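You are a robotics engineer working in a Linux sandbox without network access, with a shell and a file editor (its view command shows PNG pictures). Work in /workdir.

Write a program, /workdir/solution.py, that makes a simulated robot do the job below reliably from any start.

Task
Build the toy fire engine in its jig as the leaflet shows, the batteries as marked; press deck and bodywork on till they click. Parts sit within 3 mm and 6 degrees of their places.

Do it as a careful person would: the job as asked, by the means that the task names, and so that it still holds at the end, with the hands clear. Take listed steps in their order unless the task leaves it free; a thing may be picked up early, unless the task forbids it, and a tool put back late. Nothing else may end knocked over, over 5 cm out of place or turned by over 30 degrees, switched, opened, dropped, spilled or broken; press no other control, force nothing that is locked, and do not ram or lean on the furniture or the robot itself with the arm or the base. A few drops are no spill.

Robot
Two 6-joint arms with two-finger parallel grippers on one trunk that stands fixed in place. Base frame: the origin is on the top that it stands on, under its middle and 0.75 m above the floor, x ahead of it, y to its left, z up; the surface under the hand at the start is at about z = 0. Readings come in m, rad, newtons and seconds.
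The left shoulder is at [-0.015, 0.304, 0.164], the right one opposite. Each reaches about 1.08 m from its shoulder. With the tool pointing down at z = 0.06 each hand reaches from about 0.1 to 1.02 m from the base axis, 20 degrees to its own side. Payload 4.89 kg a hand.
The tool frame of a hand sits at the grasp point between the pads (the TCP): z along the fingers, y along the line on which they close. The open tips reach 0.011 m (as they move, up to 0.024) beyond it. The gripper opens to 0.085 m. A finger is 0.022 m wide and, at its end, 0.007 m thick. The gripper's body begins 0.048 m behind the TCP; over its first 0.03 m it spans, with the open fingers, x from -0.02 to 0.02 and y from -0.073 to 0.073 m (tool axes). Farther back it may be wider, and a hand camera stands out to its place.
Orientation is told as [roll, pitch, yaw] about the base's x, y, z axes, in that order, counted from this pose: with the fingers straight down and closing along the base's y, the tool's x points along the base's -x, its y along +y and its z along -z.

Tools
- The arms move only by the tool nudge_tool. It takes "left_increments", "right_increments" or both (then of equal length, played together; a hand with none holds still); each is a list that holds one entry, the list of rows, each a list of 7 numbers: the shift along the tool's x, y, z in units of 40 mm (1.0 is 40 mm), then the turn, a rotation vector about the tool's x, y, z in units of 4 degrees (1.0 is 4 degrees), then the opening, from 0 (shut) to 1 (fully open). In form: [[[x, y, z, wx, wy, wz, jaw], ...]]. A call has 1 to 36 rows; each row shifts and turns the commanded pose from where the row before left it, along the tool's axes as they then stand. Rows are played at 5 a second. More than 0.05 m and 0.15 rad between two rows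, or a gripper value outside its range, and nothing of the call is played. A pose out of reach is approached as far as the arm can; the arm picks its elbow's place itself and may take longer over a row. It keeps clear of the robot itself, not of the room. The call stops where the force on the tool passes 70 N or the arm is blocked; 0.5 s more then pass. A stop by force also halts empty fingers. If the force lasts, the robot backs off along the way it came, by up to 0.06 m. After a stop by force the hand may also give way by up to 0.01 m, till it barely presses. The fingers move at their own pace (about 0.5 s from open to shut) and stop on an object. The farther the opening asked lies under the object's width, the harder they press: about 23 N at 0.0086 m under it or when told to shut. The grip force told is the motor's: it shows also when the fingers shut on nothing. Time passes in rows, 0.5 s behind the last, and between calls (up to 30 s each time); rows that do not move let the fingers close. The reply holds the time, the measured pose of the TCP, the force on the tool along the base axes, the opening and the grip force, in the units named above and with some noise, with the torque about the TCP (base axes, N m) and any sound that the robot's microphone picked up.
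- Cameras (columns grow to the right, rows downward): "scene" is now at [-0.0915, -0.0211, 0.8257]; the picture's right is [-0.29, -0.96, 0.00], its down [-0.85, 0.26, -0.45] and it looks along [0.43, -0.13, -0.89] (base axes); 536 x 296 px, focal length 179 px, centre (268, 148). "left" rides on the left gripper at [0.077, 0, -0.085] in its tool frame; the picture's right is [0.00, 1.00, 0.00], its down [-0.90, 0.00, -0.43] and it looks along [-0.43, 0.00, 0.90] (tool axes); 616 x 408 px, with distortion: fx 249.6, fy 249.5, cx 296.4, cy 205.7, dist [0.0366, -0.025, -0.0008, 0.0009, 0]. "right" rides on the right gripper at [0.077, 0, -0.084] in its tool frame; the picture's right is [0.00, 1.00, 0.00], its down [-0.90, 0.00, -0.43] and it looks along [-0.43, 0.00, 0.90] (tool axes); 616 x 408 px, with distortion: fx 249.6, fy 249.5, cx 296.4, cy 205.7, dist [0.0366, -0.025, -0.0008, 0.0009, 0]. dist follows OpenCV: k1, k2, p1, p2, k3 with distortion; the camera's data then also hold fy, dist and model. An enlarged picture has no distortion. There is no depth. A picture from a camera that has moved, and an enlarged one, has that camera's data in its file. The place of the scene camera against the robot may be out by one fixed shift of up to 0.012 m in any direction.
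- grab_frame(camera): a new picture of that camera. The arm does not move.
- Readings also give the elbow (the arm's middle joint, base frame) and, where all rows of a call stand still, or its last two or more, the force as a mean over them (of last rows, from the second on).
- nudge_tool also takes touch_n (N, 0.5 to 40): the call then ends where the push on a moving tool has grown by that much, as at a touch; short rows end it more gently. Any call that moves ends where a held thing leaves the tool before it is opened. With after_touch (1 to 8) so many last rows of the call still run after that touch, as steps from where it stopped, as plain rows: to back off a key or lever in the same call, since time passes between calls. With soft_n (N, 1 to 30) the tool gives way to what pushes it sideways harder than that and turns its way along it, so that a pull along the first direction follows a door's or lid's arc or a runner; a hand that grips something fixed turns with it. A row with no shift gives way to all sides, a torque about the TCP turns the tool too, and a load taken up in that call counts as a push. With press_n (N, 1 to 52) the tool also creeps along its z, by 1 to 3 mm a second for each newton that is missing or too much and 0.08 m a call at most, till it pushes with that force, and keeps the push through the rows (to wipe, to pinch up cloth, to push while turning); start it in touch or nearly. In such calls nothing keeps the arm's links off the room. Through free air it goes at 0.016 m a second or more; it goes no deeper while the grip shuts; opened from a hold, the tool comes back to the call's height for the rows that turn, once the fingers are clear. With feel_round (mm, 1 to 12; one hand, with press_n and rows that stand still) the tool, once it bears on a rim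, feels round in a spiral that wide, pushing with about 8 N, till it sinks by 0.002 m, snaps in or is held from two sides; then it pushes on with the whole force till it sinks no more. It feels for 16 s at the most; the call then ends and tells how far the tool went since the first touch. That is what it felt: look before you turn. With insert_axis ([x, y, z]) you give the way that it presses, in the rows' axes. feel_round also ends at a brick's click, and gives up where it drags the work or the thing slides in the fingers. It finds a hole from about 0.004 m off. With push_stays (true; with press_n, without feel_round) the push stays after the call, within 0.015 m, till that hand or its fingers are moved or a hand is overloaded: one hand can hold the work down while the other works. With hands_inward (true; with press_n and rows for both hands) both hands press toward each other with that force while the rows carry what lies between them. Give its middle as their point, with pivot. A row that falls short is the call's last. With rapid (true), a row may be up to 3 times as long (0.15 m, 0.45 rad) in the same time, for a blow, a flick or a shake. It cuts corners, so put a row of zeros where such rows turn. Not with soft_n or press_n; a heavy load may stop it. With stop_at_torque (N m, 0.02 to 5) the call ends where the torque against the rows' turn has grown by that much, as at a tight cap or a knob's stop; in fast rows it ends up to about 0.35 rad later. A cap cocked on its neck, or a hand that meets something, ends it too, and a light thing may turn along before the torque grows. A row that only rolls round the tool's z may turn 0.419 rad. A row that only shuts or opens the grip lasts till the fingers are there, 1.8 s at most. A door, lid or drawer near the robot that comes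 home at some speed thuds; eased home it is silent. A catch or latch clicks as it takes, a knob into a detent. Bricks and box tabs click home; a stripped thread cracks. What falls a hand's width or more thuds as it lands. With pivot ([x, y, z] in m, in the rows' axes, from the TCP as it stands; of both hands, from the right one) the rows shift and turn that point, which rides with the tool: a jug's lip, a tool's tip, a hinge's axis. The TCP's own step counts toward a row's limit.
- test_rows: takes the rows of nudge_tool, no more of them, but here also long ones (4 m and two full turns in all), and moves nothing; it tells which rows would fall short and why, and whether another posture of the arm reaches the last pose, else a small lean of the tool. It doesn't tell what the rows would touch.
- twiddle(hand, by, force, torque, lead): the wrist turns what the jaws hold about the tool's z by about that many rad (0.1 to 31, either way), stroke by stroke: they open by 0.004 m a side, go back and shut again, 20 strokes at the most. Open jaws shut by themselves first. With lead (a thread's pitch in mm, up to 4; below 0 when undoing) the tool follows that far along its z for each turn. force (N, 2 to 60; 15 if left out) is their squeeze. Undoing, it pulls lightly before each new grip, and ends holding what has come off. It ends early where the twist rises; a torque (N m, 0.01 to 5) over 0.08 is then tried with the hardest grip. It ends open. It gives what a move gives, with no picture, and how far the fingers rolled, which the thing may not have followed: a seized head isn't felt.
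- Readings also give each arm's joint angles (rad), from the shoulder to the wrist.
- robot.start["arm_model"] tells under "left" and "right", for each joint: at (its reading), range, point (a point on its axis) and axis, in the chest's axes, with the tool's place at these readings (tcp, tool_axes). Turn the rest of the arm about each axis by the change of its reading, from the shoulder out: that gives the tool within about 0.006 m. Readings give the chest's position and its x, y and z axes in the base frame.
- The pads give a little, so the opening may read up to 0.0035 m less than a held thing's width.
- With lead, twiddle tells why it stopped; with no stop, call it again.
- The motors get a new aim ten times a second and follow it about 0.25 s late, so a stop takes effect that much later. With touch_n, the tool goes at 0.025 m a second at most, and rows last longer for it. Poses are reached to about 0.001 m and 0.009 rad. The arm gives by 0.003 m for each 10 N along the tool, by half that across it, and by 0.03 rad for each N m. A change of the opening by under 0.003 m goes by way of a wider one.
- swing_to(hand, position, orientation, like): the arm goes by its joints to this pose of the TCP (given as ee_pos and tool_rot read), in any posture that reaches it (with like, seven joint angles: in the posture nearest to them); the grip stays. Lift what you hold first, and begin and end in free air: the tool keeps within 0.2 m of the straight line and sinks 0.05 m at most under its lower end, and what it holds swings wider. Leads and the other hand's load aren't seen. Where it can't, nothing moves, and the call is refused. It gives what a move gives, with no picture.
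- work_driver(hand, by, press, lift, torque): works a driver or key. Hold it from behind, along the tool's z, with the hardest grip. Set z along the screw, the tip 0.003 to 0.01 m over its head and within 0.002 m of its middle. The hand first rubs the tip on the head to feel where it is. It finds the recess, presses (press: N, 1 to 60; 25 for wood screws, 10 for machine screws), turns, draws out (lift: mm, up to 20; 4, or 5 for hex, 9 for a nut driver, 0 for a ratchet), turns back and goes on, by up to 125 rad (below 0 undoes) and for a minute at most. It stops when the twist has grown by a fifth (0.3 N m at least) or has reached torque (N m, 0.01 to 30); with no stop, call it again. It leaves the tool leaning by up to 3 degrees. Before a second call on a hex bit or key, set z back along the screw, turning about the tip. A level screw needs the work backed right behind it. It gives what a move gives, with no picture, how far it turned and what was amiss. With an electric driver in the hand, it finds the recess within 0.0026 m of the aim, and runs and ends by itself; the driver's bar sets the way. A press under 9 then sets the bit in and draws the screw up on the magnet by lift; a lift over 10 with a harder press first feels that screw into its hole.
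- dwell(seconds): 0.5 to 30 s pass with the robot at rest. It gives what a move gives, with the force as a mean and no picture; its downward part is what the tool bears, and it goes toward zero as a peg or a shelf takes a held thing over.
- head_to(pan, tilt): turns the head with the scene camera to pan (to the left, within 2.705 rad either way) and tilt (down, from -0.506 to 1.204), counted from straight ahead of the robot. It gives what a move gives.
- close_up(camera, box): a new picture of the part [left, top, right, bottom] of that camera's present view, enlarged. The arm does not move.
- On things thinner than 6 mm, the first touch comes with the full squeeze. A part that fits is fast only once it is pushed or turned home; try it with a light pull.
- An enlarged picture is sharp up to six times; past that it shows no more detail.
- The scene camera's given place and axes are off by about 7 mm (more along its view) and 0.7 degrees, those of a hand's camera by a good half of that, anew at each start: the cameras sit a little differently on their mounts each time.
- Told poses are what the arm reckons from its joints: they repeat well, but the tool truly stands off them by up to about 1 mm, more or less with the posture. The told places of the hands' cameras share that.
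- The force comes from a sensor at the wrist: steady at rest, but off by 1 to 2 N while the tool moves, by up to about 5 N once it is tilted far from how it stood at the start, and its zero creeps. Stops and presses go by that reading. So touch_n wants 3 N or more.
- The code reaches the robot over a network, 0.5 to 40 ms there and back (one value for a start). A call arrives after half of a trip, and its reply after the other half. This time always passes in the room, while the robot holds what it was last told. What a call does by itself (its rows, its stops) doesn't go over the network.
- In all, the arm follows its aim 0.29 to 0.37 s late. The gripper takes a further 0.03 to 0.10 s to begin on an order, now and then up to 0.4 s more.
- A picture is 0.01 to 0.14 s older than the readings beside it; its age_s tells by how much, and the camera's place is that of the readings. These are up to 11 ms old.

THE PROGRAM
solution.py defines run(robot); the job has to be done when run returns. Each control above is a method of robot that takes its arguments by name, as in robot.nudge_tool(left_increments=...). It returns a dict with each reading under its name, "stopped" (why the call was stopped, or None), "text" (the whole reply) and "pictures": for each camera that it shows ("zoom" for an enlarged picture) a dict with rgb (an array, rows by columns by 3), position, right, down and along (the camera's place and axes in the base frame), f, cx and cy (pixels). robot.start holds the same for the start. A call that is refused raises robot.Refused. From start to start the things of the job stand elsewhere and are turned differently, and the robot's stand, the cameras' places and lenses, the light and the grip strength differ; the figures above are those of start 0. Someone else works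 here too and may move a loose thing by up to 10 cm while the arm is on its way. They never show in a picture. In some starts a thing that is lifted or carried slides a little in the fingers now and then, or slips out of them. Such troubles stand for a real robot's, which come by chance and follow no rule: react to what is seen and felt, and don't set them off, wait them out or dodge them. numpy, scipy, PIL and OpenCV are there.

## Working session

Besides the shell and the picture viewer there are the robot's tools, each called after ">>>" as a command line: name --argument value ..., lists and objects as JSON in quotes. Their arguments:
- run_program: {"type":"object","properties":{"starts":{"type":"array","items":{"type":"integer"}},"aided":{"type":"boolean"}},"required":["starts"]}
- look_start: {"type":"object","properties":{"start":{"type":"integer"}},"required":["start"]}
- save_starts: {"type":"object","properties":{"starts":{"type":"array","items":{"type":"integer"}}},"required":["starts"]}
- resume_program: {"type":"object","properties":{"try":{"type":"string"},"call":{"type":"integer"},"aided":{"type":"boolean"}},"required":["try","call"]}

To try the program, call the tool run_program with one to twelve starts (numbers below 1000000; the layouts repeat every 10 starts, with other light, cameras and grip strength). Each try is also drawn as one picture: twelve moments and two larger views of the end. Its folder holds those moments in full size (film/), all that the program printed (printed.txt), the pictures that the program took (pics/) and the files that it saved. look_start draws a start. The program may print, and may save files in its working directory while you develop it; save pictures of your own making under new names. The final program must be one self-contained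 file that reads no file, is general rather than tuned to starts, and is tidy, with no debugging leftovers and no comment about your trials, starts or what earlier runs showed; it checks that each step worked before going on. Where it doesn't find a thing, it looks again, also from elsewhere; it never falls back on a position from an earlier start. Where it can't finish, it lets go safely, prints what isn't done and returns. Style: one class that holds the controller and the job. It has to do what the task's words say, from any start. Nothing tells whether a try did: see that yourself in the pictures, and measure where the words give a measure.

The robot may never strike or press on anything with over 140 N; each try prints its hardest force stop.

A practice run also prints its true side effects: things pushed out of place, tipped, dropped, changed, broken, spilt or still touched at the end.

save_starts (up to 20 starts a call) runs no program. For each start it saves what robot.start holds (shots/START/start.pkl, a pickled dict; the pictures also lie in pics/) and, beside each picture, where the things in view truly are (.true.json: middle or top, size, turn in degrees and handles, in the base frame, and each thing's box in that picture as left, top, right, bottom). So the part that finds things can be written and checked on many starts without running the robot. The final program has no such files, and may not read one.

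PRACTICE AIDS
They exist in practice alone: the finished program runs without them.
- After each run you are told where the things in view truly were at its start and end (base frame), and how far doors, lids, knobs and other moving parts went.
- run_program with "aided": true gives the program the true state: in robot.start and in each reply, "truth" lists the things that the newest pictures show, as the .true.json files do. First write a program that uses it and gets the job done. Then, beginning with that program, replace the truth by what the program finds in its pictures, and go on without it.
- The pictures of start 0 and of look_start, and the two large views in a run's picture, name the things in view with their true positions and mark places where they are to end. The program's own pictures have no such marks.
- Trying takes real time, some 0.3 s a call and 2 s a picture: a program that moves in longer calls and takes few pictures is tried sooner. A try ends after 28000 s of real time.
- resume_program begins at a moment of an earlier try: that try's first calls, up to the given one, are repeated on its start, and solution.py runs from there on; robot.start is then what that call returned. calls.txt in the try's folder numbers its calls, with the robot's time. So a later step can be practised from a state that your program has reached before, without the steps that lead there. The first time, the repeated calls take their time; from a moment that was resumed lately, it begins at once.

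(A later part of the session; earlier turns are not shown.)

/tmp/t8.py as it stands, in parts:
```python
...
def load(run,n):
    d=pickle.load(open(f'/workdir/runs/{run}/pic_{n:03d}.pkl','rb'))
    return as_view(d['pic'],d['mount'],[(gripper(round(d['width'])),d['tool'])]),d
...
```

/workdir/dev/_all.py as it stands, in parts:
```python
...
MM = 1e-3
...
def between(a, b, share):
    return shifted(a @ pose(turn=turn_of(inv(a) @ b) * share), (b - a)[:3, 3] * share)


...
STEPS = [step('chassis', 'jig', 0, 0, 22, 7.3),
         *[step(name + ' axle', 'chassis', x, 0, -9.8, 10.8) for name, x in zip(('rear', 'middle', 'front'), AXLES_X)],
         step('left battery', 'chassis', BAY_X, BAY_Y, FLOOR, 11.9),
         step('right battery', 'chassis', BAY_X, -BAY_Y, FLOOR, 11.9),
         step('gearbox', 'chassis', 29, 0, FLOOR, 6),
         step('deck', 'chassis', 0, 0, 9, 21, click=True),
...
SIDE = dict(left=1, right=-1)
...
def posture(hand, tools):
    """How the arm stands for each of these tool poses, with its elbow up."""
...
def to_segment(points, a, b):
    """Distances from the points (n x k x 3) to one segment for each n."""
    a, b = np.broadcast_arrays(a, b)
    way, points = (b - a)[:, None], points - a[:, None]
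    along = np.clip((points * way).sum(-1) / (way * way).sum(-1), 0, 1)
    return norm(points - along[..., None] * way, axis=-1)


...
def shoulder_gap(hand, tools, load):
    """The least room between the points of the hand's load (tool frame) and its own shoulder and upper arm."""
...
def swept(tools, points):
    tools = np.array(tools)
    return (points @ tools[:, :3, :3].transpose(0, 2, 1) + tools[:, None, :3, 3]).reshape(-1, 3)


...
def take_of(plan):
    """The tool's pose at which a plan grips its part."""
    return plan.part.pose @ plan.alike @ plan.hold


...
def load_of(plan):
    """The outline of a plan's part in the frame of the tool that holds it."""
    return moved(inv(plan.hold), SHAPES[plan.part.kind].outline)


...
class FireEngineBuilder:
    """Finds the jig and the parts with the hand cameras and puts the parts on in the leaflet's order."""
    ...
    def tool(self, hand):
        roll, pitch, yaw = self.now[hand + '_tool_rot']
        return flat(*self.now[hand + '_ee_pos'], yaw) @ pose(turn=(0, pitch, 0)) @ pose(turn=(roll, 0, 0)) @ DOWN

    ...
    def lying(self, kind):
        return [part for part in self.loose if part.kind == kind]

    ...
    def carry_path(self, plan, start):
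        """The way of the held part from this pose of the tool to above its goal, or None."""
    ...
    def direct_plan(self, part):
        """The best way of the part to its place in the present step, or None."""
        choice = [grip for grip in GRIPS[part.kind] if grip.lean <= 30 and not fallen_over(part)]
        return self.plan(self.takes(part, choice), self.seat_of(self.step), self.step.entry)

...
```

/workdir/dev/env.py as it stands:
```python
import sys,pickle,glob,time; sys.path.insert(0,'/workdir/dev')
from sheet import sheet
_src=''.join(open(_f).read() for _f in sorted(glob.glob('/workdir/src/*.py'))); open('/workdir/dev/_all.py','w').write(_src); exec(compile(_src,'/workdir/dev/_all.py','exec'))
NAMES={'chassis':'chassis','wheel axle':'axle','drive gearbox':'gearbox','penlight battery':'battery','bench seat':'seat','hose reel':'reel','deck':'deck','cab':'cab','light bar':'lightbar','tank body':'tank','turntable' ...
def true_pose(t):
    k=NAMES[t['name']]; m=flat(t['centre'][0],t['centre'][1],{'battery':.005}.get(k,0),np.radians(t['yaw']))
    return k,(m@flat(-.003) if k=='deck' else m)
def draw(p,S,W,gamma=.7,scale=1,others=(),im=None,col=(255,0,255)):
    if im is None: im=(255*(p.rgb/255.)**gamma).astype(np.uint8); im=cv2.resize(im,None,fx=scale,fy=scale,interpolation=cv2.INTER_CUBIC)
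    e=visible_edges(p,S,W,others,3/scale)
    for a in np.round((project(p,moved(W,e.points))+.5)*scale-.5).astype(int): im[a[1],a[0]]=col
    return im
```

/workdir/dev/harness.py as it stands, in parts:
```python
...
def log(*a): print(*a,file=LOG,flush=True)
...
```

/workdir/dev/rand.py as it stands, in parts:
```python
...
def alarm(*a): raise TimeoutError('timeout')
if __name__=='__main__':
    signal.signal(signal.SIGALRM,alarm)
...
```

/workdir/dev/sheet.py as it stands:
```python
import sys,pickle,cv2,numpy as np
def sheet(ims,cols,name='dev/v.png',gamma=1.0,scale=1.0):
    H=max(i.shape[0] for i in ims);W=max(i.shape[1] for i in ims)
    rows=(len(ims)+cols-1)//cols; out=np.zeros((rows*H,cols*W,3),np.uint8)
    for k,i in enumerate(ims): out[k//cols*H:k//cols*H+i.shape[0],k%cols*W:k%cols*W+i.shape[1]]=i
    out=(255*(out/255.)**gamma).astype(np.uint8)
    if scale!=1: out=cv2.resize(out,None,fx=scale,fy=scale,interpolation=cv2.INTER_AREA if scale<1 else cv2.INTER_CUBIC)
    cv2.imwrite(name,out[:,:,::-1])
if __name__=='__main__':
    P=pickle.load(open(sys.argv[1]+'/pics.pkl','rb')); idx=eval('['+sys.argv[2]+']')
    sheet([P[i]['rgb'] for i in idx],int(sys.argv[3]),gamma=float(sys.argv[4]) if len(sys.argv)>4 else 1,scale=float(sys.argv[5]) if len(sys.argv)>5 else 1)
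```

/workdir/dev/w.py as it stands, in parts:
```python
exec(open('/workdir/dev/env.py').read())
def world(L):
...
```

View /workdir/dev/v.png

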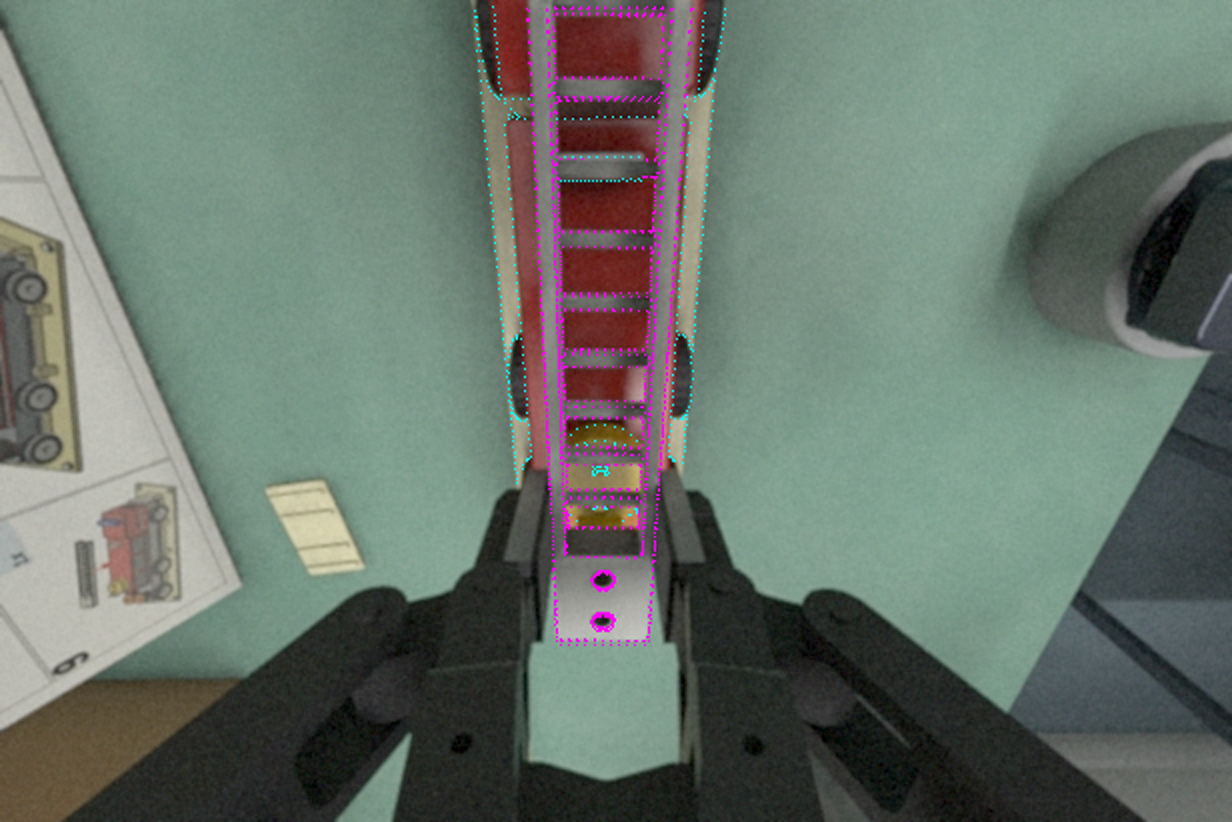

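```bash
cd /workdir/runs/030_start169; awk '/^== seat/,/^== tank/' log.txt | grep -v "^   rec\|close_up\|grab_frame" | cut -c1-170 | sed 's/stopped in row/row/; s/(right hand)//' | head -75
```

```text
== seat (call 323, t 472, wall 968)
  PICK seat right cost 0.8 lean 0 room 6.0 at (511.2,-289.9,0.0 y158.8) goal (275.7,-668.5,58.3 y-89.9) tilt 0 w 40
325 t483.7 nudge r 35  (511.2,-290.8,92.4 y158.7) F [-0.5, 0.1, 0.8] w56.4 g0 
   TRUE loose seat [0.4, 0.5, 0.7] yaw 0.3 tilt 0
328 t486.0 nudge r 2  (511.0,-289.4,62.2 y158.7) F [-0.5, 0.6, 1.4] w56.4 g0 
329 t488.4 nudge r 3 {'touch_n': 4} (511.4,-289.9,23.5 y158.6) F [0.4, -0.1, 1.3] w56.4 g0 
330 t489.5 nudge r 1  (511.4,-289.9,23.5 y158.7) F [0.3, 0.0, 1.1] w43.2 g0 
331 t490.5 nudge r 1  (511.4,-290.0,23.5 y158.7) F [0.4, -0.3, 1.3] w40.0 g23 
333 t499.5 nudge r 36  (311.2,-610.9,237.6 y-44.9) F [0.5, 0.7, 0.7] w40.0 g23 
334 t502.9 nudge r 14  (274.9,-667.7,101.6 y-89.9) F [0.1, -0.6, 0.4] w40.0 g22 
   fit 335 seat d [-1.3, 0.1, 0.0] [-0.0, -1.5, 0.0] q 0.29
   fit 335 seat d [0.3, 0.1, -2.8] [-0.0, 0.0, 0.0] q 0.33
   fit 335 engine d [0.1, -0.2, -0.0] [0.0, -0.0, -0.1] q 0.52
slid seat 335 [-0.4, 0.0, 0.0] [-0.0, -0.5, -0.0]
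   TRUE held seat [0.3, 0.1, -2.4] yaw -0.1 tilt 2
336 t505.1 nudge r 2 {'touch_n': 6} (275.1,-669.1,90.5 y-89.9) F [0.3, 1.2, 1.7] w40.0 g23 
337 t506.1 nudge r 2 {'touch_n': 5} (275.2,-669.0,88.5 y-89.9) F [-0.5, 1.0, 1.1] w40.0 g23 
338 t507.4 nudge r 6 {'touch_n': 5} (275.3,-669.2,84.9 y-89.9) F [-0.6, 0.7, 1.0] w40.0 g23 row 4 : TOUCH
339 t508.7 nudge r 5 {'touch_n': 10} (275.4,-669.2,84.8 y-89.9) F [-0.2, 0.6, 1.7] w40.0 g24 row 3 : TOUCH
340 t509.6 nudge r 1 {'touch_n': 12} (274.8,-669.3,92.6 y-90.3) F [-0.7, 0.3, 0.8] w40.0 g23 
341 t510.9 nudge r 3  (275.6,-668.3,101.1 y-90.2) F [-0.3, 0.0, 0.6] w40.0 g23 
   fit 342 seat d [-1.3, -0.2, -0.0] [0.0, 0.0, 0.0] q 0.32
   fit 342 seat d [0.1, 0.1, -1.7] [-0.0, 0.0, -0.0] q 0.39
   fit 342 engine d [0.6, -0.3, 0.0] [0.0, -0.0, -0.1] q 0.49
slid seat 342 [-0.8, -0.1, 0.0] [0.0, 0.0, 0.0]
   TRUE held seat [0.3, -0.6, -1.9] yaw 0.2 tilt 1
343 t513.0 nudge r 2 {'touch_n': 6} (275.3,-670.0,91.1 y-90.2) F [-0.3, 1.2, 2.3] w40.0 g23 
344 t514.2 nudge r 2 {'touch_n': 5} (275.1,-669.6,90.6 y-90.2) F [-0.3, 1.2, 0.7] w40.0 g23 row 2 : TOUCH
345 t515.3 nudge r 7 {'touch_n': 5} (275.1,-669.6,90.6 y-90.2) F [0.3, 1.6, 1.3] w40.0 g23 row 3 : TOUCH
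346 t516.6 nudge r 8 {'touch_n': 10} (275.0,-669.5,89.9 y-90.1) F [0.2, 1.1, 2.3] w40.0 g23 row 4 : TOUCH
347 t517.4 nudge r 1 {'touch_n': 12} (275.2,-671.2,92.3 y-89.6) F [0.0, 0.9, 1.0] w40.0 g23 
348 t518.7 nudge r 3  (275.2,-669.4,100.8 y-89.6) F [-0.1, 0.5, -0.6] w40.0 g23 
   fit 349 seat d [-0.2, -0.1, -0.0] [0.0, -0.8, 0.0] q 0.33
   fit 349 seat d [0.3, 0.0, -1.2] [0.0, 0.0, -0.0] q 0.36
   fit 349 engine d [0.4, -0.3, 0.0] [0.0, 0.0, -0.1] q 0.50
   TRUE held seat [0.9, -0.1, -1.6] yaw -0.4 tilt 1
350 t520.9 nudge r 2 {'touch_n': 6} (275.9,-671.9,91.8 y-89.6) F [0.0, 0.5, 1.3] w40.0 g23 row 2 : TOUCH
351 t522.0 nudge r 2 {'touch_n': 5} (275.5,-671.6,91.8 y-89.6) F [-0.6, 0.2, 1.3] w40.0 g23 row 2 : TOUCH
352 t523.1 nudge r 8 {'touch_n': 5} (275.6,-671.7,91.8 y-89.7) F [-0.6, -0.2, 1.6] w40.0 g22 row 3 : TOUCH
353 t524.4 nudge r 9 {'touch_n': 10} (275.7,-671.7,91.8 y-89.7) F [-0.3, -0.2, 1.7] w40.0 g23 row 4 : TOUCH
354 t525.3 nudge r 1 {'touch_n': 12} (275.7,-671.8,91.8 y-90.2) F [-0.2, 0.8, 0.4] w40.0 g23 
355 t526.5 nudge r 3  (275.9,-668.2,100.7 y-90.2) F [0.4, 0.3, 0.4] w40.0 g23 
   fit 356 seat d [-0.5, -0.0, -0.0] [0.0, 0.0, 0.0] q 0.34
   fit 356 seat d [0.3, 0.2, -1.0] [-0.0, -0.0, -0.0] q 0.36
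   fit 356 engine d [0.8, -0.1, 0.1] [0.0, -0.0, -0.0] q 0.49
   TRUE held seat [1.2, 0.2, -1.5] yaw 0.2 tilt 1
357 t528.6 nudge r 2 {'touch_n': 6} (275.2,-668.4,90.6 y-90.2) F [0.1, 0.1, 0.9] w40.0 g23 
358 t529.7 nudge r 2 {'touch_n': 5} (275.8,-669.0,89.3 y-90.2) F [-2.9, 2.5, 3.5] w40.0 g22 
359 t531.0 nudge r 6 {'touch_n': 5} (275.5,-669.1,84.9 y-90.2) F [0.5, 0.6, 1.3] w40.0 g23 row 4 : TOUCH
360 t532.2 nudge r 5 {'touch_n': 10} (275.5,-669.2,84.8 y-90.0) F [-0.1, 0.3, 1.4] w40.0 g23 row 3 : TOUCH
361 t533.2 nudge r 1 {'touch_n': 12} (276.1,-669.7,92.3 y-90.0) F [0.0, 0.9, 0.1] w40.0 g23 
362 t534.4 nudge r 3  (275.1,-668.3,100.7 y-90.0) F [-0.3, 0.4, 0.7] w40.0 g23 
   fit 363 seat d [0.1, 0.0, -0.0] [-0.0, -0.8, 0.0] q 0.34
   fit 363 seat d [0.3, 0.1, -0.6] [-0.0, -0.0, 0.0] q 0.33
   fit 363 engine d [0.5, -0.1, 0.1] [-0.0, -0.0, 0.1] q 0.54
   TRUE held seat [2.0, 0.0, -1.5] yaw 0.0 tilt 2
364 t536.4 nudge r 2 {'touch_n': 6} (277.1,-669.9,91.3 y-89.7) F [-2.4, 2.6, 4.1] w40.0 g23 
365 t537.6 nudge r 2 {'touch_n': 5} (277.1,-669.8,91.2 y-89.7) F [-0.6, 1.2, 1.8] w40.0 g24 row 2 : TOUCH
366 t538.7 nudge r 7 {'touch_n': 5} (277.1,-669.8,91.2 y-89.7) F [-1.4, 1.4, 1.5] w40.0 g23 row 3 : TOUCH
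367 t539.9 nudge r 9 {'touch_n': 10} (276.9,-669.8,91.1 y-89.7) F [-1.6, 1.6, 2.2] w40.0 g23 row 4 : TOUCH
368 t540.8 nudge r 1 {'touch_n': 12} (277.2,-671.5,92.2 y-89.7) F [-0.3, 0.2, 0.1] w40.0 g23 
369 t542.0 nudge r 3  (275.4,-669.0,101.1 y-89.7) F [0.1, 0.2, 0.7] w40.0 g23 
   fit 370 seat d [-0.6, 0.1, -0.0] [0.0, -0.1, -0.0] q 0.32
   fit 370 seat d [0.3, 0.2, -1.0] [-0.0, -0.0, -0.0] q 0.31
   fit 370 engine d [0.6, -0.0, 0.0] [-0.0, -0.0, 0.1] q 0.54
   TRUE held seat [1.3, 0.7, -1.9] yaw -0.3 tilt 2
371 t544.0 nudge r 2 {'touch_n': 6} (274.8,-670.3,90.9 y-89.7) F [1.1, 2.2, 1.0] w40.0 g23 
372 t545.1 nudge r 2 {'touch_n': 5} (275.1,-670.3,90.9 y-89.7) F [0.2, 2.1, 1.2] w40.0 g23 row 2 : TOUCH
373 t546.2 nudge r 7 {'touch_n': 5} (274.9,-670.3,90.9 y-89.7) F [0.3, 1.5, 1.5] w40.0 g23 row 3 : TOUCH
374 t547.4 nudge r 8 {'touch_n': 10} (275.1,-670.1,90.5 y-89.7) F [-0.5, 2.3, 1.1] w40.0 g23 row 3 : TOUCH
375 t548.3 nudge r 1 {'touch_n': 12} (274.4,-671.1,92.7 y-90.2) F [0.0, 0.4, 0.5] w40.0 g23 
376 t549.5 nudge r 3  (275.6,-669.2,101.1 y-90.2) F [-0.3, 0.6, 0.9] w40.0 g23 
  SET seat False [-0.2, 0.7, 19.1] calls 42
set_in seat False 334 42
put back seat 376
```

```bash
cd /workdir/runs/030_start165; awk '/^== seat/,/^== tank/' log.txt | grep -v "^   rec\|close_up\|grab_frame" | cut -c1-170 | sed 's/stopped in row/row/; s/(left hand)//' | head -60
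```

```text
== seat (call 316, t 474, wall 1082)
  PICK seat left cost 0.5 lean 0 room 6.0 at (381.6,84.7,-0.0 y36.7) goal (274.6,30.0,58.3 y-89.8) tilt 0 w 40
318 t478.9 nudge l 14  (381.3,84.2,93.0 y36.9) F [-1.1, 0.5, 1.1] w55.9 g0 
   TRUE loose seat [1.4, 0.8, 0.7] yaw 0.0 tilt 0
321 t481.2 nudge l 2  (380.3,85.3,62.1 y37.9) F [-1.0, 0.6, 0.9] w55.9 g0 
322 t483.6 nudge l 3 {'touch_n': 4} (380.5,85.1,23.6 y37.9) F [-0.7, 0.4, 0.8] w55.9 g0 
323 t484.7 nudge l 1  (380.5,85.1,23.5 y37.9) F [-0.8, 0.5, 0.8] w42.7 g0 
324 t485.7 nudge l 1  (380.5,85.0,23.6 y37.9) F [-0.8, 0.4, 1.5] w40.1 g30 
326 t492.0 nudge l 27  (274.4,30.2,101.4 y-89.8) F [-0.7, 0.8, 0.7] w40.1 g30 
   fit 327 seat d [1.1, 0.2, 0.0] [-0.0, 0.7, 0.0] q 0.34
   fit 327 seat d [0.2, -0.0, 1.4] [0.0, 0.0, -0.0] q 0.32
   fit 327 engine d [-0.3, -0.6, 0.1] [-0.0, -0.0, 0.2] q 0.53
slid seat 327 [0.3, 0.0, -0.0] [-0.0, 0.2, -0.0]
   TRUE held seat [1.0, 0.6, -0.1] yaw -0.2 tilt 0
328 t494.0 nudge l 2 {'touch_n': 6} (274.3,31.6,90.3 y-89.8) F [-1.2, 0.5, 1.2] w40.1 g30 
329 t495.1 nudge l 2 {'touch_n': 5} (274.3,31.5,88.5 y-89.8) F [-0.8, 0.7, 1.2] w40.1 g30 
330 t496.2 nudge l 6 {'touch_n': 5} (274.4,31.6,88.2 y-89.8) F [-0.7, 2.0, 2.0] w40.1 g30 row 3 : TOUCH
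331 t497.5 nudge l 7 {'touch_n': 10} (274.6,31.6,88.0 y-89.8) F [-0.6, 1.6, 2.0] w40.1 g30 row 4 : TOUCH
332 t498.3 nudge l 1 {'touch_n': 12} (273.8,30.3,92.0 y-89.3) F [-0.5, 0.5, 0.4] w40.1 g30 
333 t499.6 nudge l 3  (274.0,29.3,101.4 y-89.8) F [-0.6, 0.6, 0.9] w40.1 g30 
   fit 334 seat d [1.1, 0.1, 0.0] [-0.0, 0.8, -0.0] q 0.31
   fit 334 seat d [0.2, -0.2, 1.4] [0.0, 0.0, -0.0] q 0.31
   fit 334 engine d [-0.2, -0.6, 0.1] [-0.0, -0.0, 0.2] q 0.53
slid seat 334 [0.2, 0.0, 0.0] [-0.0, 0.2, 0.0]
   TRUE held seat [0.7, -0.0, -0.1] yaw -0.2 tilt 0
335 t501.7 nudge l 2 {'touch_n': 6} (273.6,31.0,90.6 y-89.3) F [-0.2, 0.2, 1.5] w40.1 g30 
336 t503.1 nudge l 2 {'touch_n': 5} (274.8,31.2,88.5 y-89.3) F [-0.8, 1.0, 1.8] w40.1 g30 row 2 : TOUCH
337 t504.4 nudge l 6 {'touch_n': 5} (274.5,31.8,87.6 y-89.3) F [-1.2, 1.8, 1.9] w40.1 g30 row 3 : TOUCH
338 t505.7 nudge l 7 {'touch_n': 10} (274.7,31.8,87.5 y-89.7) F [-0.6, 2.1, 2.1] w40.1 g30 row 4 : TOUCH
339 t506.5 nudge l 1 {'touch_n': 12} (274.2,30.2,92.9 y-89.7) F [-0.9, 0.0, 1.0] w40.1 g30 
340 t507.8 nudge l 3  (274.3,28.9,101.6 y-89.7) F [-1.0, 0.2, 0.4] w40.1 g30 
   fit 341 seat d [0.6, 0.1, 0.0] [0.0, 0.5, -0.0] q 0.31
   fit 341 seat d [0.0, -0.0, 0.8] [0.0, 0.0, -0.0] q 0.31
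   fit 341 engine d [-0.2, -0.6, 0.2] [-0.0, -0.0, 0.2] q 0.53
   TRUE held seat [-0.1, -0.4, -0.3] yaw -0.3 tilt 1
342 t509.8 nudge l 2 {'touch_n': 6} (274.2,29.5,90.9 y-89.7) F [-0.9, 0.6, 1.0] w40.1 g30 
343 t510.8 nudge l 2 {'touch_n': 5} (274.3,29.2,89.7 y-89.7) F [-1.2, 0.4, 3.7] w40.1 g30 
344 t511.9 nudge l 6 {'touch_n': 5} (274.3,29.2,89.7 y-89.7) F [-0.8, 0.1, 1.9] w40.1 g30 row 3 : TOUCH
345 t513.2 nudge l 8 {'touch_n': 10} (274.4,29.2,89.7 y-89.7) F [-0.3, -0.3, 1.8] w40.1 g30 row 4 : TOUCH
346 t514.1 nudge l 1 {'touch_n': 12} (274.2,30.3,92.7 y-89.7) F [-1.1, 0.3, 0.3] w40.1 g30 
347 t515.3 nudge l 3  (273.9,30.2,101.0 y-89.7) F [-0.7, 0.1, 0.7] w40.1 g30 
   fit 348 seat d [0.9, -0.1, 0.0] [0.0, 0.5, -0.0] q 0.31
   fit 348 seat d [0.2, -0.3, 1.1] [0.1, 0.0, -0.0] q 0.30
   fit 348 engine d [-0.1, -0.8, 0.1] [-0.0, -0.0, 0.2] q 0.52
slid seat 348 [0.1, -0.0, 0.0] [0.0, 0.0, -0.0]
   TRUE held seat [0.3, -0.0, 0.3] yaw -0.3 tilt 0
349 t517.2 nudge l 2 {'touch_n': 6} (273.2,32.1,90.7 y-89.7) F [-0.9, 0.6, 1.4] w40.1 g30 
350 t518.3 nudge l 2 {'touch_n': 5} (274.4,32.5,88.6 y-89.7) F [-0.4, 0.0, 0.8] w40.1 g30 
351 t520.1 nudge l 6 {'touch_n': 5} (274.4,32.7,82.8 y-89.7) F [-0.9, 0.1, 1.8] w40.1 g30 row 6 : TOUCH
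  SET seat True [-0.1, 1.6, 0.7] calls 25
set_in seat True 326 25
352 t521.1 nudge l 1  (274.4,32.7,82.8 y-89.7) F [-1.0, -0.1, 1.3] w45.6 g0 
353 t522.4 nudge l 3  (274.1,33.0,123.3 y-89.7) F [-1.0, 0.3, 1.0] w45.6 g0 
355 t523.9 nudge l 4  (274.7,35.4,170.4 y-89.8) F [-1.2, 0.9, 0.6] w85.2 g0 
358 t526.1 nudge l 7  (310.4,-2.6,157.2 y-89.5) F [-1.6, 2.6, 3.2] w85.2 g0 
   fit 356 engine d [-0.0, -0.4, 0.6] [-0.0, -0.0, 0.1] q 0.49
   fit 359 engine d [-0.1, -0.6, 0.4] [0.0, -0.0, 0.2] q 0.43
   fit 356 359 seat d [-0.8, -0.4, 0.2] [0.1, 0.0, 0.1] q 0.47
   TRUE seated seat [-0.4, 0.7, 1.2] yaw -0.2 tilt 0
== tank (call 359, t 526, wall 1227)
```

```bash
cd /workdir; cat > dev/stats.py <<'EOF'
import re,glob,sys,collections,numpy as np
D=collections.defaultdict(list); S=collections.defaultdict(list)
for pat in sys.argv[1:]:
  for f in sorted(glob.glob(f'/workdir/runs/{pat}_*/log.txt')):
    seen=set()
    for l in open(f):
        if l.startswith('=='): seen=set()
        m=re.match(r'\s+TRUE (\w+) (\w+) \[(.*)\] yaw (\S+)',l)
        if m:
            v=[*map(float,m[3].split(',')),float(m[4])]
            if np.abs(v[:3]).max()<5 and (m[1],m[2]) not in seen: D[m[2],m[1]].append(v); seen.add((m[1],m[2]))
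        m=re.match(r'\s+SET (.*) (True|False) \[(.*)\] calls (\d+)',l)
        if m: S[m[1].split()[-1]].append((int(m[4]),*map(float,m[3].split(','))))
for k in sorted(D): a=np.array(D[k]); print(k,len(a),'mean',np.round(a.mean(0),1),'sd',np.round(a.std(0),1))
for k,v in S.items(): a=np.array(v); print(k,len(a),'retries',(a[:,0]>7).sum(),'median',np.round(np.median(a[:,1:],0),1),'sd',np.round(a[a[:,0]<8,1:].std(0),1))
EOF
python dev/stats.py 026 027 029 030
```

```text
('axle', 'held') 91 mean [-0.2 -0.  -0.2  0. ] sd [0.7 0.3 0.8 0.3]
('axle', 'loose') 93 mean [-0.   0.1  0.2  0.1] sd [0.6 0.5 0.4 0.4]
('axle', 'seated') 93 mean [0.1 0.1 0.1 0. ] sd [0.5 0.7 0.  0.3]
('battery', 'held') 62 mean [-0.4  0.1  0.  -0. ] sd [0.6 0.4 0.6 0.3]
('battery', 'loose') 62 mean [-0.3 -0.2  0.2 -0.1] sd [0.6 0.5 0.1 0.4]
('battery', 'seated') 62 mean [-0.1 -0.1  0.  -0. ] sd [0.5 0.8 0.  0.3]
('cab', 'held') 31 mean [-0.1  0.1 -0.1 -0. ] sd [0.5 0.4 1.2 0.3]
('cab', 'loose') 31 mean [-0.3  0.  -0.1  0.1] sd [0.5 0.5 0.3 0.3]
('cab', 'seated') 31 mean [ 0.4  0.2 -0.3 -0. ] sd [0.8 0.6 0.  0.3]
('chassis', 'held') 31 mean [-0.2 -0.  -0.4 -0. ] sd [0.4 0.4 1.2 0.4]
('chassis', 'loose') 34 mean [-0.1 -0.1  0.2 -0.1] sd [0.5 0.5 0.2 0.3]
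('chassis', 'seated') 31 mean [ 0.1  0.3  0.1 -0. ] sd [0.5 0.6 0.  0.2]
('deck', 'held') 31 mean [ 0.   0.  -0.3  0.1] sd [0.7 0.4 0.3 0.2]
('deck', 'loose') 37 mean [-0.4  0.   0.3  0. ] sd [0.5 0.6 0.1 0.3]
('deck', 'seated') 31 mean [0.4 0.  0.5 0.1] sd [0.5 0.5 0.  0.2]
('gearbox', 'held') 31 mean [-0.4 -0.1 -0.1 -0. ] sd [0.6 0.4 0.7 0.3]
('gearbox', 'loose') 31 mean [-0.1  0.1  0.4 -0. ] sd [0.6 0.6 0.2 0.3]
('gearbox', 'seated') 31 mean [ 0.3  0.1  0.3 -0. ] sd [0.5 0.6 0.  0.4]
('ladder', 'held') 31 mean [-0.1  0.1 -0.6  0.1] sd [0.5 0.4 1.1 0.3]
('ladder', 'loose') 40 mean [-0.  -0.1 -0.2 -0.1] sd [0.5 0.5 0.2 0.2]
('ladder', 'seated') 31 mean [0.1 0.1 1.8 0.1] sd [0.6 0.6 0.3 0.4]
('lightbar', 'held') 31 mean [ 0.1 -0.1 -0.2  0. ] sd [0.5 0.3 0.4 0.4]
('lightbar', 'loose') 34 mean [ 0.1 -0.2  0.3 -0.1] sd [0.5 0.5 0.1 0.4]
('lightbar', 'seated') 31 mean [0.2 0.2 0.3 0.1] sd [0.6 0.7 0.  0.3]
('reel', 'held') 62 mean [ 0.   0.  -0.1 26.8] sd [ 0.5  0.4  0.8 47.5]
('reel', 'loose') 65 mean [ 0.2  0.1 -0.  -9.7] sd [ 0.6  0.6  0.1 49.1]
('reel', 'seated') 62 mean [ 0.2  0.1  0.2 26.8] sd [ 0.5  0.6  0.  47.5]
('seat', 'held') 31 mean [-0.3  0.1 -0.3  0.1] sd [0.9 0.4 1.  0.3]
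('seat', 'loose') 34 mean [-0.   0.3  0.5  0.1] sd [0.7 0.7 0.2 0.3]
('seat', 'seated') 31 mean [ 0.2  0.1  1.2 -0. ] sd [0.5 0.7 0.  0.3]
('tank', 'held') 30 mean [-0.2  0.   0.2 -0. ] sd [0.7 0.4 0.9 0.2]
('tank', 'loose') 31 mean [-0.1 -0.   0.3 -0.1] sd [0.8 0.4 0.2 0.3]
('tank', 'seated') 31 mean [ 0.2 -0.   0.   0.1] sd [0.8 0.4 0.  0.2]
('turntable', 'held') 30 mean [-0.1  0.   0.1  0. ] sd [0.3 0.3 0.8 0.7]
('turntable', 'loose') 31 mean [-0.   0.1 -0.2 -0.1] sd [0.4 0.5 0.2 0.6]
('turntable', 'seated') 31 mean [0.1 0.2 0.1 0.1] sd [0.6 0.4 0.5 0.5]
chassis 32 retries 0 median [ 0.2 -0.2  0. ] sd [ 0.3  0.3 10.5]
axle 93 retries 1 median [0.4 0.1 0.3] sd [0.4 0.3 0.6]
battery 62 retries 0 median [ 0.2 -0.1  1.5] sd [0.3 0.5 0.6]
gearbox 31 retries 0 median [ 0.2 -0.2  0. ] sd [0.4 0.4 0.4]
deck 31 retries 0 median [0.  0.  0.4] sd [0.3 0.4 0.2]
reel 62 retries 0 median [0.1 0.  0.2] sd [0.3 0.4 0.4]
seat 32 retries 2 median [0.2 0.  0.7] sd [0.5 0.4 0.5]
tank 31 retries 1 median [ 0.  -0.2 -0.2] sd [0.4 0.5 0.5]
cab 31 retries 0 median [ 0.1 -0.2  0.1] sd [0.3 0.4 0.3]
turntable 31 retries 4 median [0.1 0.1 0.3] sd [0.4 0.4 0.3]
lightbar 31 retries 0 median [ 0.  -0.2  0.4] sd [0.4 0.3 0.3]
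ladder 31 retries 3 median [ 0.1 -0.1  2.2] sd [0.3 0.3 0.3]
```

```bash
cd /workdir; cat > dev/stats2.py <<'EOF'
import re,glob,sys,collections,numpy as np
rows=[]
for pat in sys.argv[1:]:
  for f in sorted(glob.glob(f'/workdir/runs/{pat}_*/log.txt')):
    fits=[]; first=True
    for l in open(f):
        if 'PICK' in l: first=True
        m=re.match(r'\s+fit (\d+) (\w+) d \[(.*?)\] \[(.*?)\] q (\S+)',l)
        if m and m[2]!='engine':
            if fits and fits[0][0]!=m[1]: fits=[]
            fits.append((m[1],m[2],np.array(eval(m[3])),np.array(eval(m[4])),float(m[5])))
        m=re.match(r'\s+TRUE held (\w+) \[(.*)\] yaw (\S+)',l)
        if m and fits and first:
            first=False
            t=np.array(eval(m[2])); lv=fits[0]; sl=max(fits[1:],key=lambda e:e[4])
            if np.abs(lv[2]).max()>.85 or abs(t[2])>1.3 or abs(t[0])>1.15 or (sl[2][2]<-1.5 and sl[4]>lv[4]):
                rows.append((m[1],f.split('/')[3][-3:],'level %.1f q%.2f'%(lv[2][0],lv[4]),'slid %.1f q%+.2f'%(sl[2][2],sl[4]-lv[4]),'true x %.1f z %.1f'%(t[0],t[2])))
for r in sorted(rows): print(*r)
EOF
python dev/stats2.py 026 027 029 030
```

```text
axle 140 level -0.1 q0.13 slid -6.7 q+0.50 true x -0.1 z -6.6
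axle 142 level -1.8 q0.35 slid -3.3 q+0.32 true x -0.4 z -2.8
axle 143 level -0.9 q0.61 slid -0.4 q-0.01 true x -0.7 z -0.4
axle 143 level 3.9 q0.53 slid 5.5 q-0.22 true x 3.5 z -0.4
axle 144 level -1.3 q0.23 slid -4.9 q+0.02 true x -3.5 z -0.3
axle 145 level -0.6 q0.61 slid 0.0 q+0.01 true x -1.4 z 0.1
axle 145 level -0.6 q0.63 slid -0.1 q+0.00 true x -1.2 z -0.5
axle 147 level -0.2 q0.60 slid 0.2 q+0.02 true x -1.3 z 0.4
axle 147 level -0.6 q0.65 slid -0.1 q+0.00 true x -0.7 z 0.2
axle 149 level 0.9 q0.68 slid 0.2 q-0.01 true x 0.2 z 0.1
axle 152 level 0.5 q0.52 slid 1.2 q+0.11 true x -0.7 z 2.2
axle 155 level -0.8 q0.60 slid -0.7 q+0.02 true x -0.4 z -1.5
axle 157 level -0.4 q0.62 slid -0.4 q+0.04 true x -0.1 z -0.6
axle 157 level -2.3 q0.33 slid -3.8 q+0.27 true x 0.2 z -4.0
axle 158 level 0.9 q0.65 slid 0.3 q-0.02 true x 0.1 z -0.5
axle 163 level -0.2 q0.65 slid -0.6 q+0.03 true x 1.0 z -1.7
axle 164 level -1.5 q0.64 slid -0.6 q-0.06 true x -1.6 z 0.1
axle 165 level -0.9 q0.59 slid -0.6 q+0.00 true x 0.7 z -0.1
axle 165 level 1.3 q0.56 slid 1.0 q+0.00 true x 1.3 z -0.3
axle 165 level 1.7 q0.58 slid 1.2 q-0.06 true x 0.5 z 0.1
axle 167 level 0.3 q0.62 slid 0.4 q+0.04 true x 0.8 z 0.7
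axle 168 level -1.8 q0.42 slid -2.6 q+0.13 true x -1.0 z -2.6
battery 138 level 0.9 q0.54 slid 0.9 q-0.04 true x -0.5 z 0.2
battery 142 level -0.2 q0.38 slid -1.7 q+0.06 true x 0.8 z -1.8
battery 142 level 0.5 q0.31 slid -3.0 q+0.07 true x -0.6 z -1.8
battery 143 level -0.3 q0.45 slid -0.2 q+0.00 true x -1.5 z 0.1
battery 143 level -0.9 q0.48 slid -0.9 q-0.02 true x -1.6 z 0.5
battery 145 level -0.2 q0.51 slid -0.0 q+0.00 true x -1.7 z 0.7
battery 148 level -0.9 q0.46 slid -1.1 q+0.01 true x -1.0 z 0.2
battery 149 level -0.4 q0.53 slid -0.5 q+0.00 true x -1.6 z -0.7
battery 151 level 1.3 q0.54 slid 1.2 q-0.04 true x 0.0 z -0.2
battery 155 level -1.1 q0.51 slid -1.2 q+0.00 true x -1.8 z -0.1
battery 157 level -0.3 q0.47 slid -0.1 q+0.00 true x -1.4 z -0.4
battery 159 level -1.0 q0.47 slid -1.6 q+0.06 true x -0.2 z -1.5
battery 163 level 1.5 q0.45 slid 1.6 q-0.06 true x 0.5 z 0.9
battery 165 level 1.5 q0.51 slid 1.4 q-0.08 true x 0.4 z -0.1
battery 167 level 1.0 q0.39 slid 0.6 q+0.03 true x -2.6 z 0.6
cab 149 level -1.2 q0.16 slid -4.2 q+0.44 true x -0.5 z -4.2
cab 159 level -0.1 q0.12 slid -5.5 q+0.47 true x -0.0 z -4.6
cab 165 level -0.5 q0.60 slid -0.1 q+0.00 true x -1.3 z -0.2
chassis 138 level -1.4 q0.42 slid 0.1 q+0.06 true x -0.1 z -0.0
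chassis 140 level -1.1 q0.43 slid -2.6 q+0.12 true x -0.6 z -2.7
chassis 142 level -0.7 q0.28 slid -4.3 q+0.26 true x -0.9 z -4.7
chassis 152 level -0.8 q0.24 slid -5.0 q+0.22 true x -0.0 z -3.5
chassis 153 level 0.9 q0.39 slid -0.8 q+0.02 true x 0.1 z -0.1
chassis 156 level -0.4 q0.56 slid -0.1 q+0.00 true x -1.2 z 0.3
chassis 162 level -0.4 q0.29 slid -3.2 q+0.05 true x 0.5 z -2.4
chassis 163 level 0.1 q0.20 slid -1.4 q+0.03 true x -62.2 z 0.1
deck 138 level 0.7 q0.08 slid -2.3 q+0.18 true x -1.3 z -0.5
deck 143 level -1.6 q0.47 slid -0.3 q-0.01 true x 0.5 z -0.2
deck 145 level 0.3 q0.40 slid 0.3 q+0.01 true x -1.3 z 0.1
deck 147 level 1.2 q0.43 slid 0.1 q-0.03 true x -0.2 z 0.4
deck 148 level 0.1 q0.01 slid 12.7 q+0.03 true x 3.9 z -1.1
deck 148 level 0.7 q0.06 slid -10.1 q+0.05 true x -2.7 z -1.8
deck 148 level 1.0 q0.05 slid -3.0 q+0.08 true x -1.8 z -0.9
deck 148 level 1.7 q0.45 slid 0.2 q-0.03 true x 0.7 z -0.0
deck 158 level 1.2 q0.47 slid 0.2 q-0.05 true x 0.8 z -0.3
deck 160 level -1.3 q0.48 slid -0.4 q+0.04 true x -0.4 z -0.7
deck 167 level 0.9 q0.46 slid -0.0 q+0.00 true x 0.3 z -0.6
deck 168 level 1.6 q0.47 slid -0.2 q-0.02 true x 1.5 z -0.2
gearbox 142 level 0.1 q0.48 slid -2.4 q+0.04 true x -0.8 z -1.7
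gearbox 144 level -0.4 q0.62 slid -0.2 q+0.00 true x -1.3 z -0.1
gearbox 149 level 0.0 q0.47 slid -2.3 q+0.13 true x -1.1 z -2.4
gearbox 151 level -0.4 q0.60 slid 0.2 q+0.02 true x -1.7 z -0.5
gearbox 165 level -1.5 q0.50 slid -0.6 q+0.00 true x -0.8 z -0.3
ladder 138 level -0.9 q0.72 slid -0.9 q-0.01 true x 0.0 z -0.4
ladder 140 level -0.2 q0.32 slid -1.2 q+0.31 true x -0.5 z -4.4
ladder 156 level 0.6 q0.58 slid -0.5 q+0.04 true x 0.1 z -2.8
ladder 169 level -0.2 q0.50 slid -1.3 q+0.11 true x 0.1 z -4.6
lightbar 161 level 1.0 q0.41 slid 1.2 q+0.02 true x -0.1 z 0.7
reel 140 level -2.4 q0.29 slid -5.0 q+0.11 true x -0.3 z -3.7
reel 142 level -0.9 q0.36 slid -2.1 q+0.07 true x -0.0 z -1.9
reel 144 level -1.7 q0.28 slid -3.6 q+0.15 true x -0.7 z -3.7
reel 148 level -0.9 q0.36 slid -2.0 q+0.01 true x 0.0 z 0.1
reel 152 level -0.9 q0.47 slid -3.0 q+0.01 true x 0.1 z -1.9
reel 152 level -1.0 q0.37 slid -2.7 q+0.09 true x -0.2 z -1.0
reel 154 level 0.3 q0.37 slid 0.0 q-0.01 true x 1.2 z 0.7
reel 155 level 0.0 q0.41 slid -0.5 q+0.00 true x -1.3 z 0.1
reel 163 level 0.2 q0.40 slid 0.1 q-0.01 true x 1.3 z -0.6
reel 165 level -1.0 q0.37 slid -1.1 q+0.04 true x -0.2 z -0.6
reel 166 level -0.7 q0.35 slid -1.7 q+0.02 true x -0.4 z -0.0
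reel 166 level -0.9 q0.37 slid -1.1 q+0.04 true x -0.4 z -0.2
seat 138 level -1.0 q0.36 slid -1.1 q+0.02 true x -1.3 z -0.5
seat 148 level -1.1 q0.31 slid -1.4 q+0.02 true x -2.5 z 0.2
seat 152 level 1.3 q0.24 slid -5.2 q+0.17 true x 0.2 z -4.0
seat 153 level 1.4 q0.18 slid -3.1 q+0.19 true x 0.5 z -3.2
seat 158 level -0.4 q0.34 slid -1.7 q+0.03 true x -2.6 z -0.7
seat 162 level 0.2 q0.34 slid -1.7 q+0.07 true x 0.5 z 0.4
seat 165 level 1.1 q0.34 slid 1.4 q-0.02 true x 1.0 z -0.1
seat 167 level 1.6 q0.38 slid 1.3 q-0.01 true x 0.5 z -0.1
seat 168 level -1.8 q0.34 slid -2.5 q-0.02 true x -2.4 z -0.7
seat 169 level -1.3 q0.29 slid -2.8 q+0.04 true x 0.3 z -2.4
tank 143 level 0.6 q0.58 slid 0.3 q-0.03 true x -0.8 z 1.0
tank 145 level 0.4 q0.59 slid -0.0 q+0.00 true x -1.6 z 1.3
tank 147 level 0.3 q0.01 slid -10.3 q+0.14 true x 5.3 z 13.3
tank 149 level -0.2 q0.53 slid -0.5 q+0.07 true x -1.3 z -0.7
tank 152 level 1.6 q0.35 slid -2.3 q+0.09 true x 0.8 z -0.4
tank 153 level -0.1 q0.43 slid -2.0 q+0.14 true x -0.1 z -0.2
tank 161 level 1.4 q0.18 slid -4.9 q+0.43 true x -0.5 z -3.9
tank 162 level 1.1 q0.36 slid -1.6 q+0.12 true x 2.0 z -0.4
tank 163 level 0.9 q0.50 slid -1.3 q+0.06 true x 0.1 z 0.1
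tank 165 level -0.3 q0.54 slid -0.4 q+0.02 true x -2.0 z 0.8
tank 169 level 0.3 q0.25 slid -6.6 q+0.45 true x 0.3 z -5.8
turntable 150 level 1.7 q0.48 slid 1.5 q+0.04 true x -0.3 z 1.4
turntable 154 level 1.7 q0.34 slid 3.6 q+0.15 true x -0.1 z 3.0
turntable 157 level 2.1 q0.26 slid 5.6 q+0.12 true x -0.9 z 5.3
turntable 162 level -1.2 q0.46 slid -1.0 q-0.05 true x 0.5 z -1.2
turntable 167 level 0.9 q0.48 slid 1.0 q+0.02 true x 0.4 z 0.5
turntable 168 level 1.6 q0.42 slid 1.5 q+0.04 true x -0.4 z 1.7
```

```bash
cd /workdir/runs; grep -n -B12 -A8 "leant" 030_start162/log.txt | grep -v "   rec\|identify" | cut -c1-200; echo; grep -n -B10 -A8 "leant" 030_start167/log.txt | grep -v "   rec\|identify"| cut -c1-200; grep -l leant 029_*/log.txt 027_*/log.txt
```

```text
49-== prepare (call 35, t 46, wall 146)
50-== chassis (call 35, t 46, wall 157)
51-  PICK chassis right cost 1.4 lean 0 room 6.0 at (111.7,-178.3,-0.0 y42.2) goal (275.2,-579.2,22.0 y-89.9) tilt 0 w 56
52-37 t79.3 nudge r 14  (132.0,-160.1,89.8 y42.2) F [-0.1, 0.2, 0.1] w72.0 g0 
53-38 close_up right
55-   TRUE loose chassis [0.1, -1.1, 0.3] yaw -0.3 tilt 0
56-40 t81.1 nudge r 2  (132.0,-158.5,55.6 y42.2) F [-0.1, 0.3, 0.5] w72.0 g0 
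57-41 t83.4 nudge r 3 {'touch_n': 4} (131.7,-158.7,21.1 y42.2) F [-0.2, 0.2, 0.3] w72.0 g0 
58-42 t84.5 nudge r 1  (131.7,-158.8,21.0 y42.2) F [-0.2, 0.4, -0.1] w59.3 g0 
59-43 t85.6 nudge r 1  (131.7,-158.7,21.2 y42.2) F [-0.4, -0.1, 0.7] w56.0 g20 
60:45 t92.2 nudge r 29  (275.7,-607.1,104.1 y-89.6) F [0.3, 0.6, -1.0] w56.4 g20 the right upper arm leant on something, up to 9 N
61-46 close_up right
62-   fit 46 chassis d [-0.4, 0.5, -0.0] [0.0, 0.5, 0.0] q 0.29
63-   fit 46 chassis d [0.6, 0.5, -3.2] [-0.1, -6.6, 0.8] q 0.34
64-   fit 46 chassis d [-0.2, 0.4, -0.9] [0.0, 0.8, 0.0] q 0.30
65-   fit 46 chassis d [-0.4, 0.4, -1.1] [0.0, 1.2, -0.0] q 0.29
66-   fit 46 engine d [0.0, -0.0, 0.0] [0.0, 0.0, 0.0] q 0.00
67-   TRUE held chassis [0.5, -0.5, -2.4] yaw 1.6 tilt 5
68-47 t95.9 nudge r 3 {'touch_n': 6} (275.4,-606.7,53.9 y-90.2) F [1.1, 0.6, -0.5] w56.4 g20 

77-  PICK chassis right cost 5.0 lean 20 room 6.0 at (135.1,-214.7,0.0 y-11.1) goal (274.2,-480.4,22.0 y-90.2) tilt 0 w 56
78-63 t141.0 nudge r 36  (229.2,-210.2,97.5 y141.3) F [-0.1, -0.5, 0.2] w72.3 g0 
79-64 t143.7 nudge r 10  (148.6,-217.4,92.6 y168.7) F [-0.3, 0.0, 0.5] w72.3 g0 
80-65 close_up right
82-   TRUE loose chassis [0.5, 0.5, -0.1] yaw -0.1 tilt 0
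83-67 t145.4 nudge r 2  (148.8,-218.1,58.9 y169.3) F [-0.3, -0.1, 0.7] w72.3 g0 
84-68 t147.6 nudge r 3 {'touch_n': 4} (148.8,-217.9,24.5 y169.2) F [-0.3, 0.3, 0.5] w72.3 g0 
85-69 t148.6 nudge r 1  (148.8,-217.9,24.5 y169.2) F [-0.4, -0.2, 0.4] w59.5 g0 
86-70 t149.6 nudge r 1  (148.8,-217.9,24.6 y169.2) F [-0.5, 0.0, 0.6] w55.9 g29 
87:72 t155.5 nudge r 25  (274.2,-493.8,85.4 y89.8) F [-0.2, -0.2, -0.7] w55.9 g29 the right upper arm leant on something, up to 5 N
88-73 close_up right
89-   fit 73 chassis d [-0.1, 0.5, -0.0] [0.0, 0.0, -0.0] q 0.32
90-   fit 73 chassis d [-0.3, -0.1, -1.0] [0.1, 1.3, -0.6] q 0.39
91-   fit 73 chassis d [-0.2, -0.1, -1.1] [0.0, 1.4, -0.6] q 0.50
92-   fit 73 chassis d [-0.3, -0.0, -1.1] [0.0, 1.4, -0.6] q 0.49
93-   fit 73 engine d [-0.0, -0.2, 0.0] [-0.0, 0.0, 0.1] q 0.54
94-slid chassis 73 [0.5, 0.1, -1.3] [-0.0, -1.4, -0.6]
95-   TRUE held chassis [-0.9, -0.8, -0.9] yaw -0.8 tilt 1
027_start147/log.txt
```

```bash
cd /workdir; export OMP_NUM_THREADS=1 OPENBLAS_NUM_THREADS=1; ls runs/030_start162 | head -20; ls runs/030_start162/state*; sed -n 44,46p runs/030_start162/calls.txt | cut -c1-600; grep -n "leant" runs/02[0-9]_*/log.txt | cut -c1-200
```

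```text
calls.txt
film
film.png
fit_008.png
fit_011.png
fit_014.png
fit_017.png
fit_020.png
fit_038.png
fit_046.png
fit_055.png
fit_058.png
fit_061.png
fit_069.png
fit_077.png
fit_080.png
fit_083.png
fit_095.png
fit_098.png
fit_101.png
runs/030_start162/state_035.pkl
runs/030_start162/state_058.pkl
runs/030_start162/state_080.pkl
runs/030_start162/state_123.pkl
runs/030_start162/state_145.pkl
runs/030_start162/state_170.pkl
runs/030_start162/state_208.pkl
runs/030_start162/state_242.pkl
runs/030_start162/state_265.pkl
runs/030_start162/state_287.pkl
runs/030_start162/state_309.pkl
runs/030_start162/state_331.pkl
runs/030_start162/state_353.pkl
runs/030_start162/state_375.pkl
runs/030_start162/state_397.pkl
runs/030_start162/state_419.pkl
44 85.7 s test_rows
45 92.2 s nudge_tool
46 92.2 s close_up
runs/027_start147/log.txt:481:364 t570.1 nudge r 20  (275.2,-501.8,137.9 y-91.3) F [5.4, -2.0, 3.4] w56.3 g26 the right upper arm leant on something, up to 15 N
runs/027_start147/log.txt:489:366 t574.8 nudge r 17  (373.4,-770.5,77.2 y-60.7) F [-0.3, 0.5, 0.0] w56.0 g26 the right upper arm leant on something, up to 16 N
```

```bash
cd /workdir; export OMP_NUM_THREADS=1 OPENBLAS_NUM_THREADS=1; cat > dev/sh.py <<'EOF'
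exec(open('/workdir/dev/env.py').read())
import re
def load_state(f):
    b=FireEngineBuilder(Record(start={h+k:[0,0,0] for h in SIDE for k in('_ee_pos','_tool_rot')})); vars(b).update(pickle.load(open(f,'rb'))); return b
def report(tag,hand,path,load):
    fine=[between(a,c,k/4) for a,c in zip(path,path[1:]) for k in range(4)]
    T=np.array(fine); arm=posture(hand,T); P=swept(T,load).reshape(len(T),-1,3); ax=arm.inward/norm(arm.inward[0])
    caps=to_segment(P,arm.top+.038*ax,arm.top+.158*ax)-.06
    i,j=np.unravel_index(caps.argmin(),caps.shape); d=P[i,j]-arm.top; a=d@ax[i]
    up=to_segment(P,arm.top+arm.inward,arm.elbow+arm.inward).min()
    print(tag,'model %.0f'%(shoulder_gap(hand,path,load)/MM),'capsule %.0f at %d/%d axial %.0f radial %.0f z %.0f'%(caps.min()/MM,i/4,len(path),a/MM,norm(d-a*ax[i])/MM,P[i,j,2]/MM),'upper %.0f'%(up/MM))
if __name__=='__main__':
  for run in sys.argv[1:]:
    log=open(f'/workdir/runs/{run}/log.txt').read()
    for name,n in re.findall(r'== (chassis|deck|tank|ladder) \(call (\d+)',log):
        b=load_state(f'/workdir/runs/{run}/state_{int(n):03d}.pkl'); b.step=[s for s in STEPS if s.name==name][0]
        pl=b.lying(name) and b.direct_plan(b.lying(name)[0])
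        if pl:
            path=[take_of(pl)]+b.carry_path(pl,take_of(pl))
            if shoulder_gap(pl.hand,path,load_of(pl))<.03: report(run+' '+name,pl.hand,path,load_of(pl))
EOF
python dev/sh.py 030_start162 030_start167 030_start169 029_start152 029_start157 029_start159
```

```text
030_start162 chassis model 14 capsule 20 at 14/28 axial 135 radial 80 z 132 upper 80
030_start162 deck model 30 capsule 40 at 32/35 axial 160 radial 100 z 165 upper 102
030_start167 chassis model 9 capsule 2 at 20/24 axial 199 radial 47 z 121 upper 77
030_start167 deck model 6 capsule 8 at 31/34 axial 194 radial 57 z 124 upper 80
030_start167 ladder model 11 capsule 13 at 20/22 axial 191 radial 65 z 164 upper 84
029_start152 chassis model 14 capsule 22 at 5/29 axial 115 radial 82 z 132 upper 85
029_start152 deck model 30 capsule 40 at 32/35 axial 161 radial 100 z 165 upper 102
029_start157 chassis model 7 capsule 4 at 19/23 axial 199 radial 49 z 121 upper 78
029_start157 deck model 7 capsule 9 at 31/34 axial 196 radial 58 z 124 upper 82
029_start157 ladder model 12 capsule 15 at 20/22 axial 192 radial 67 z 164 upper 86
```

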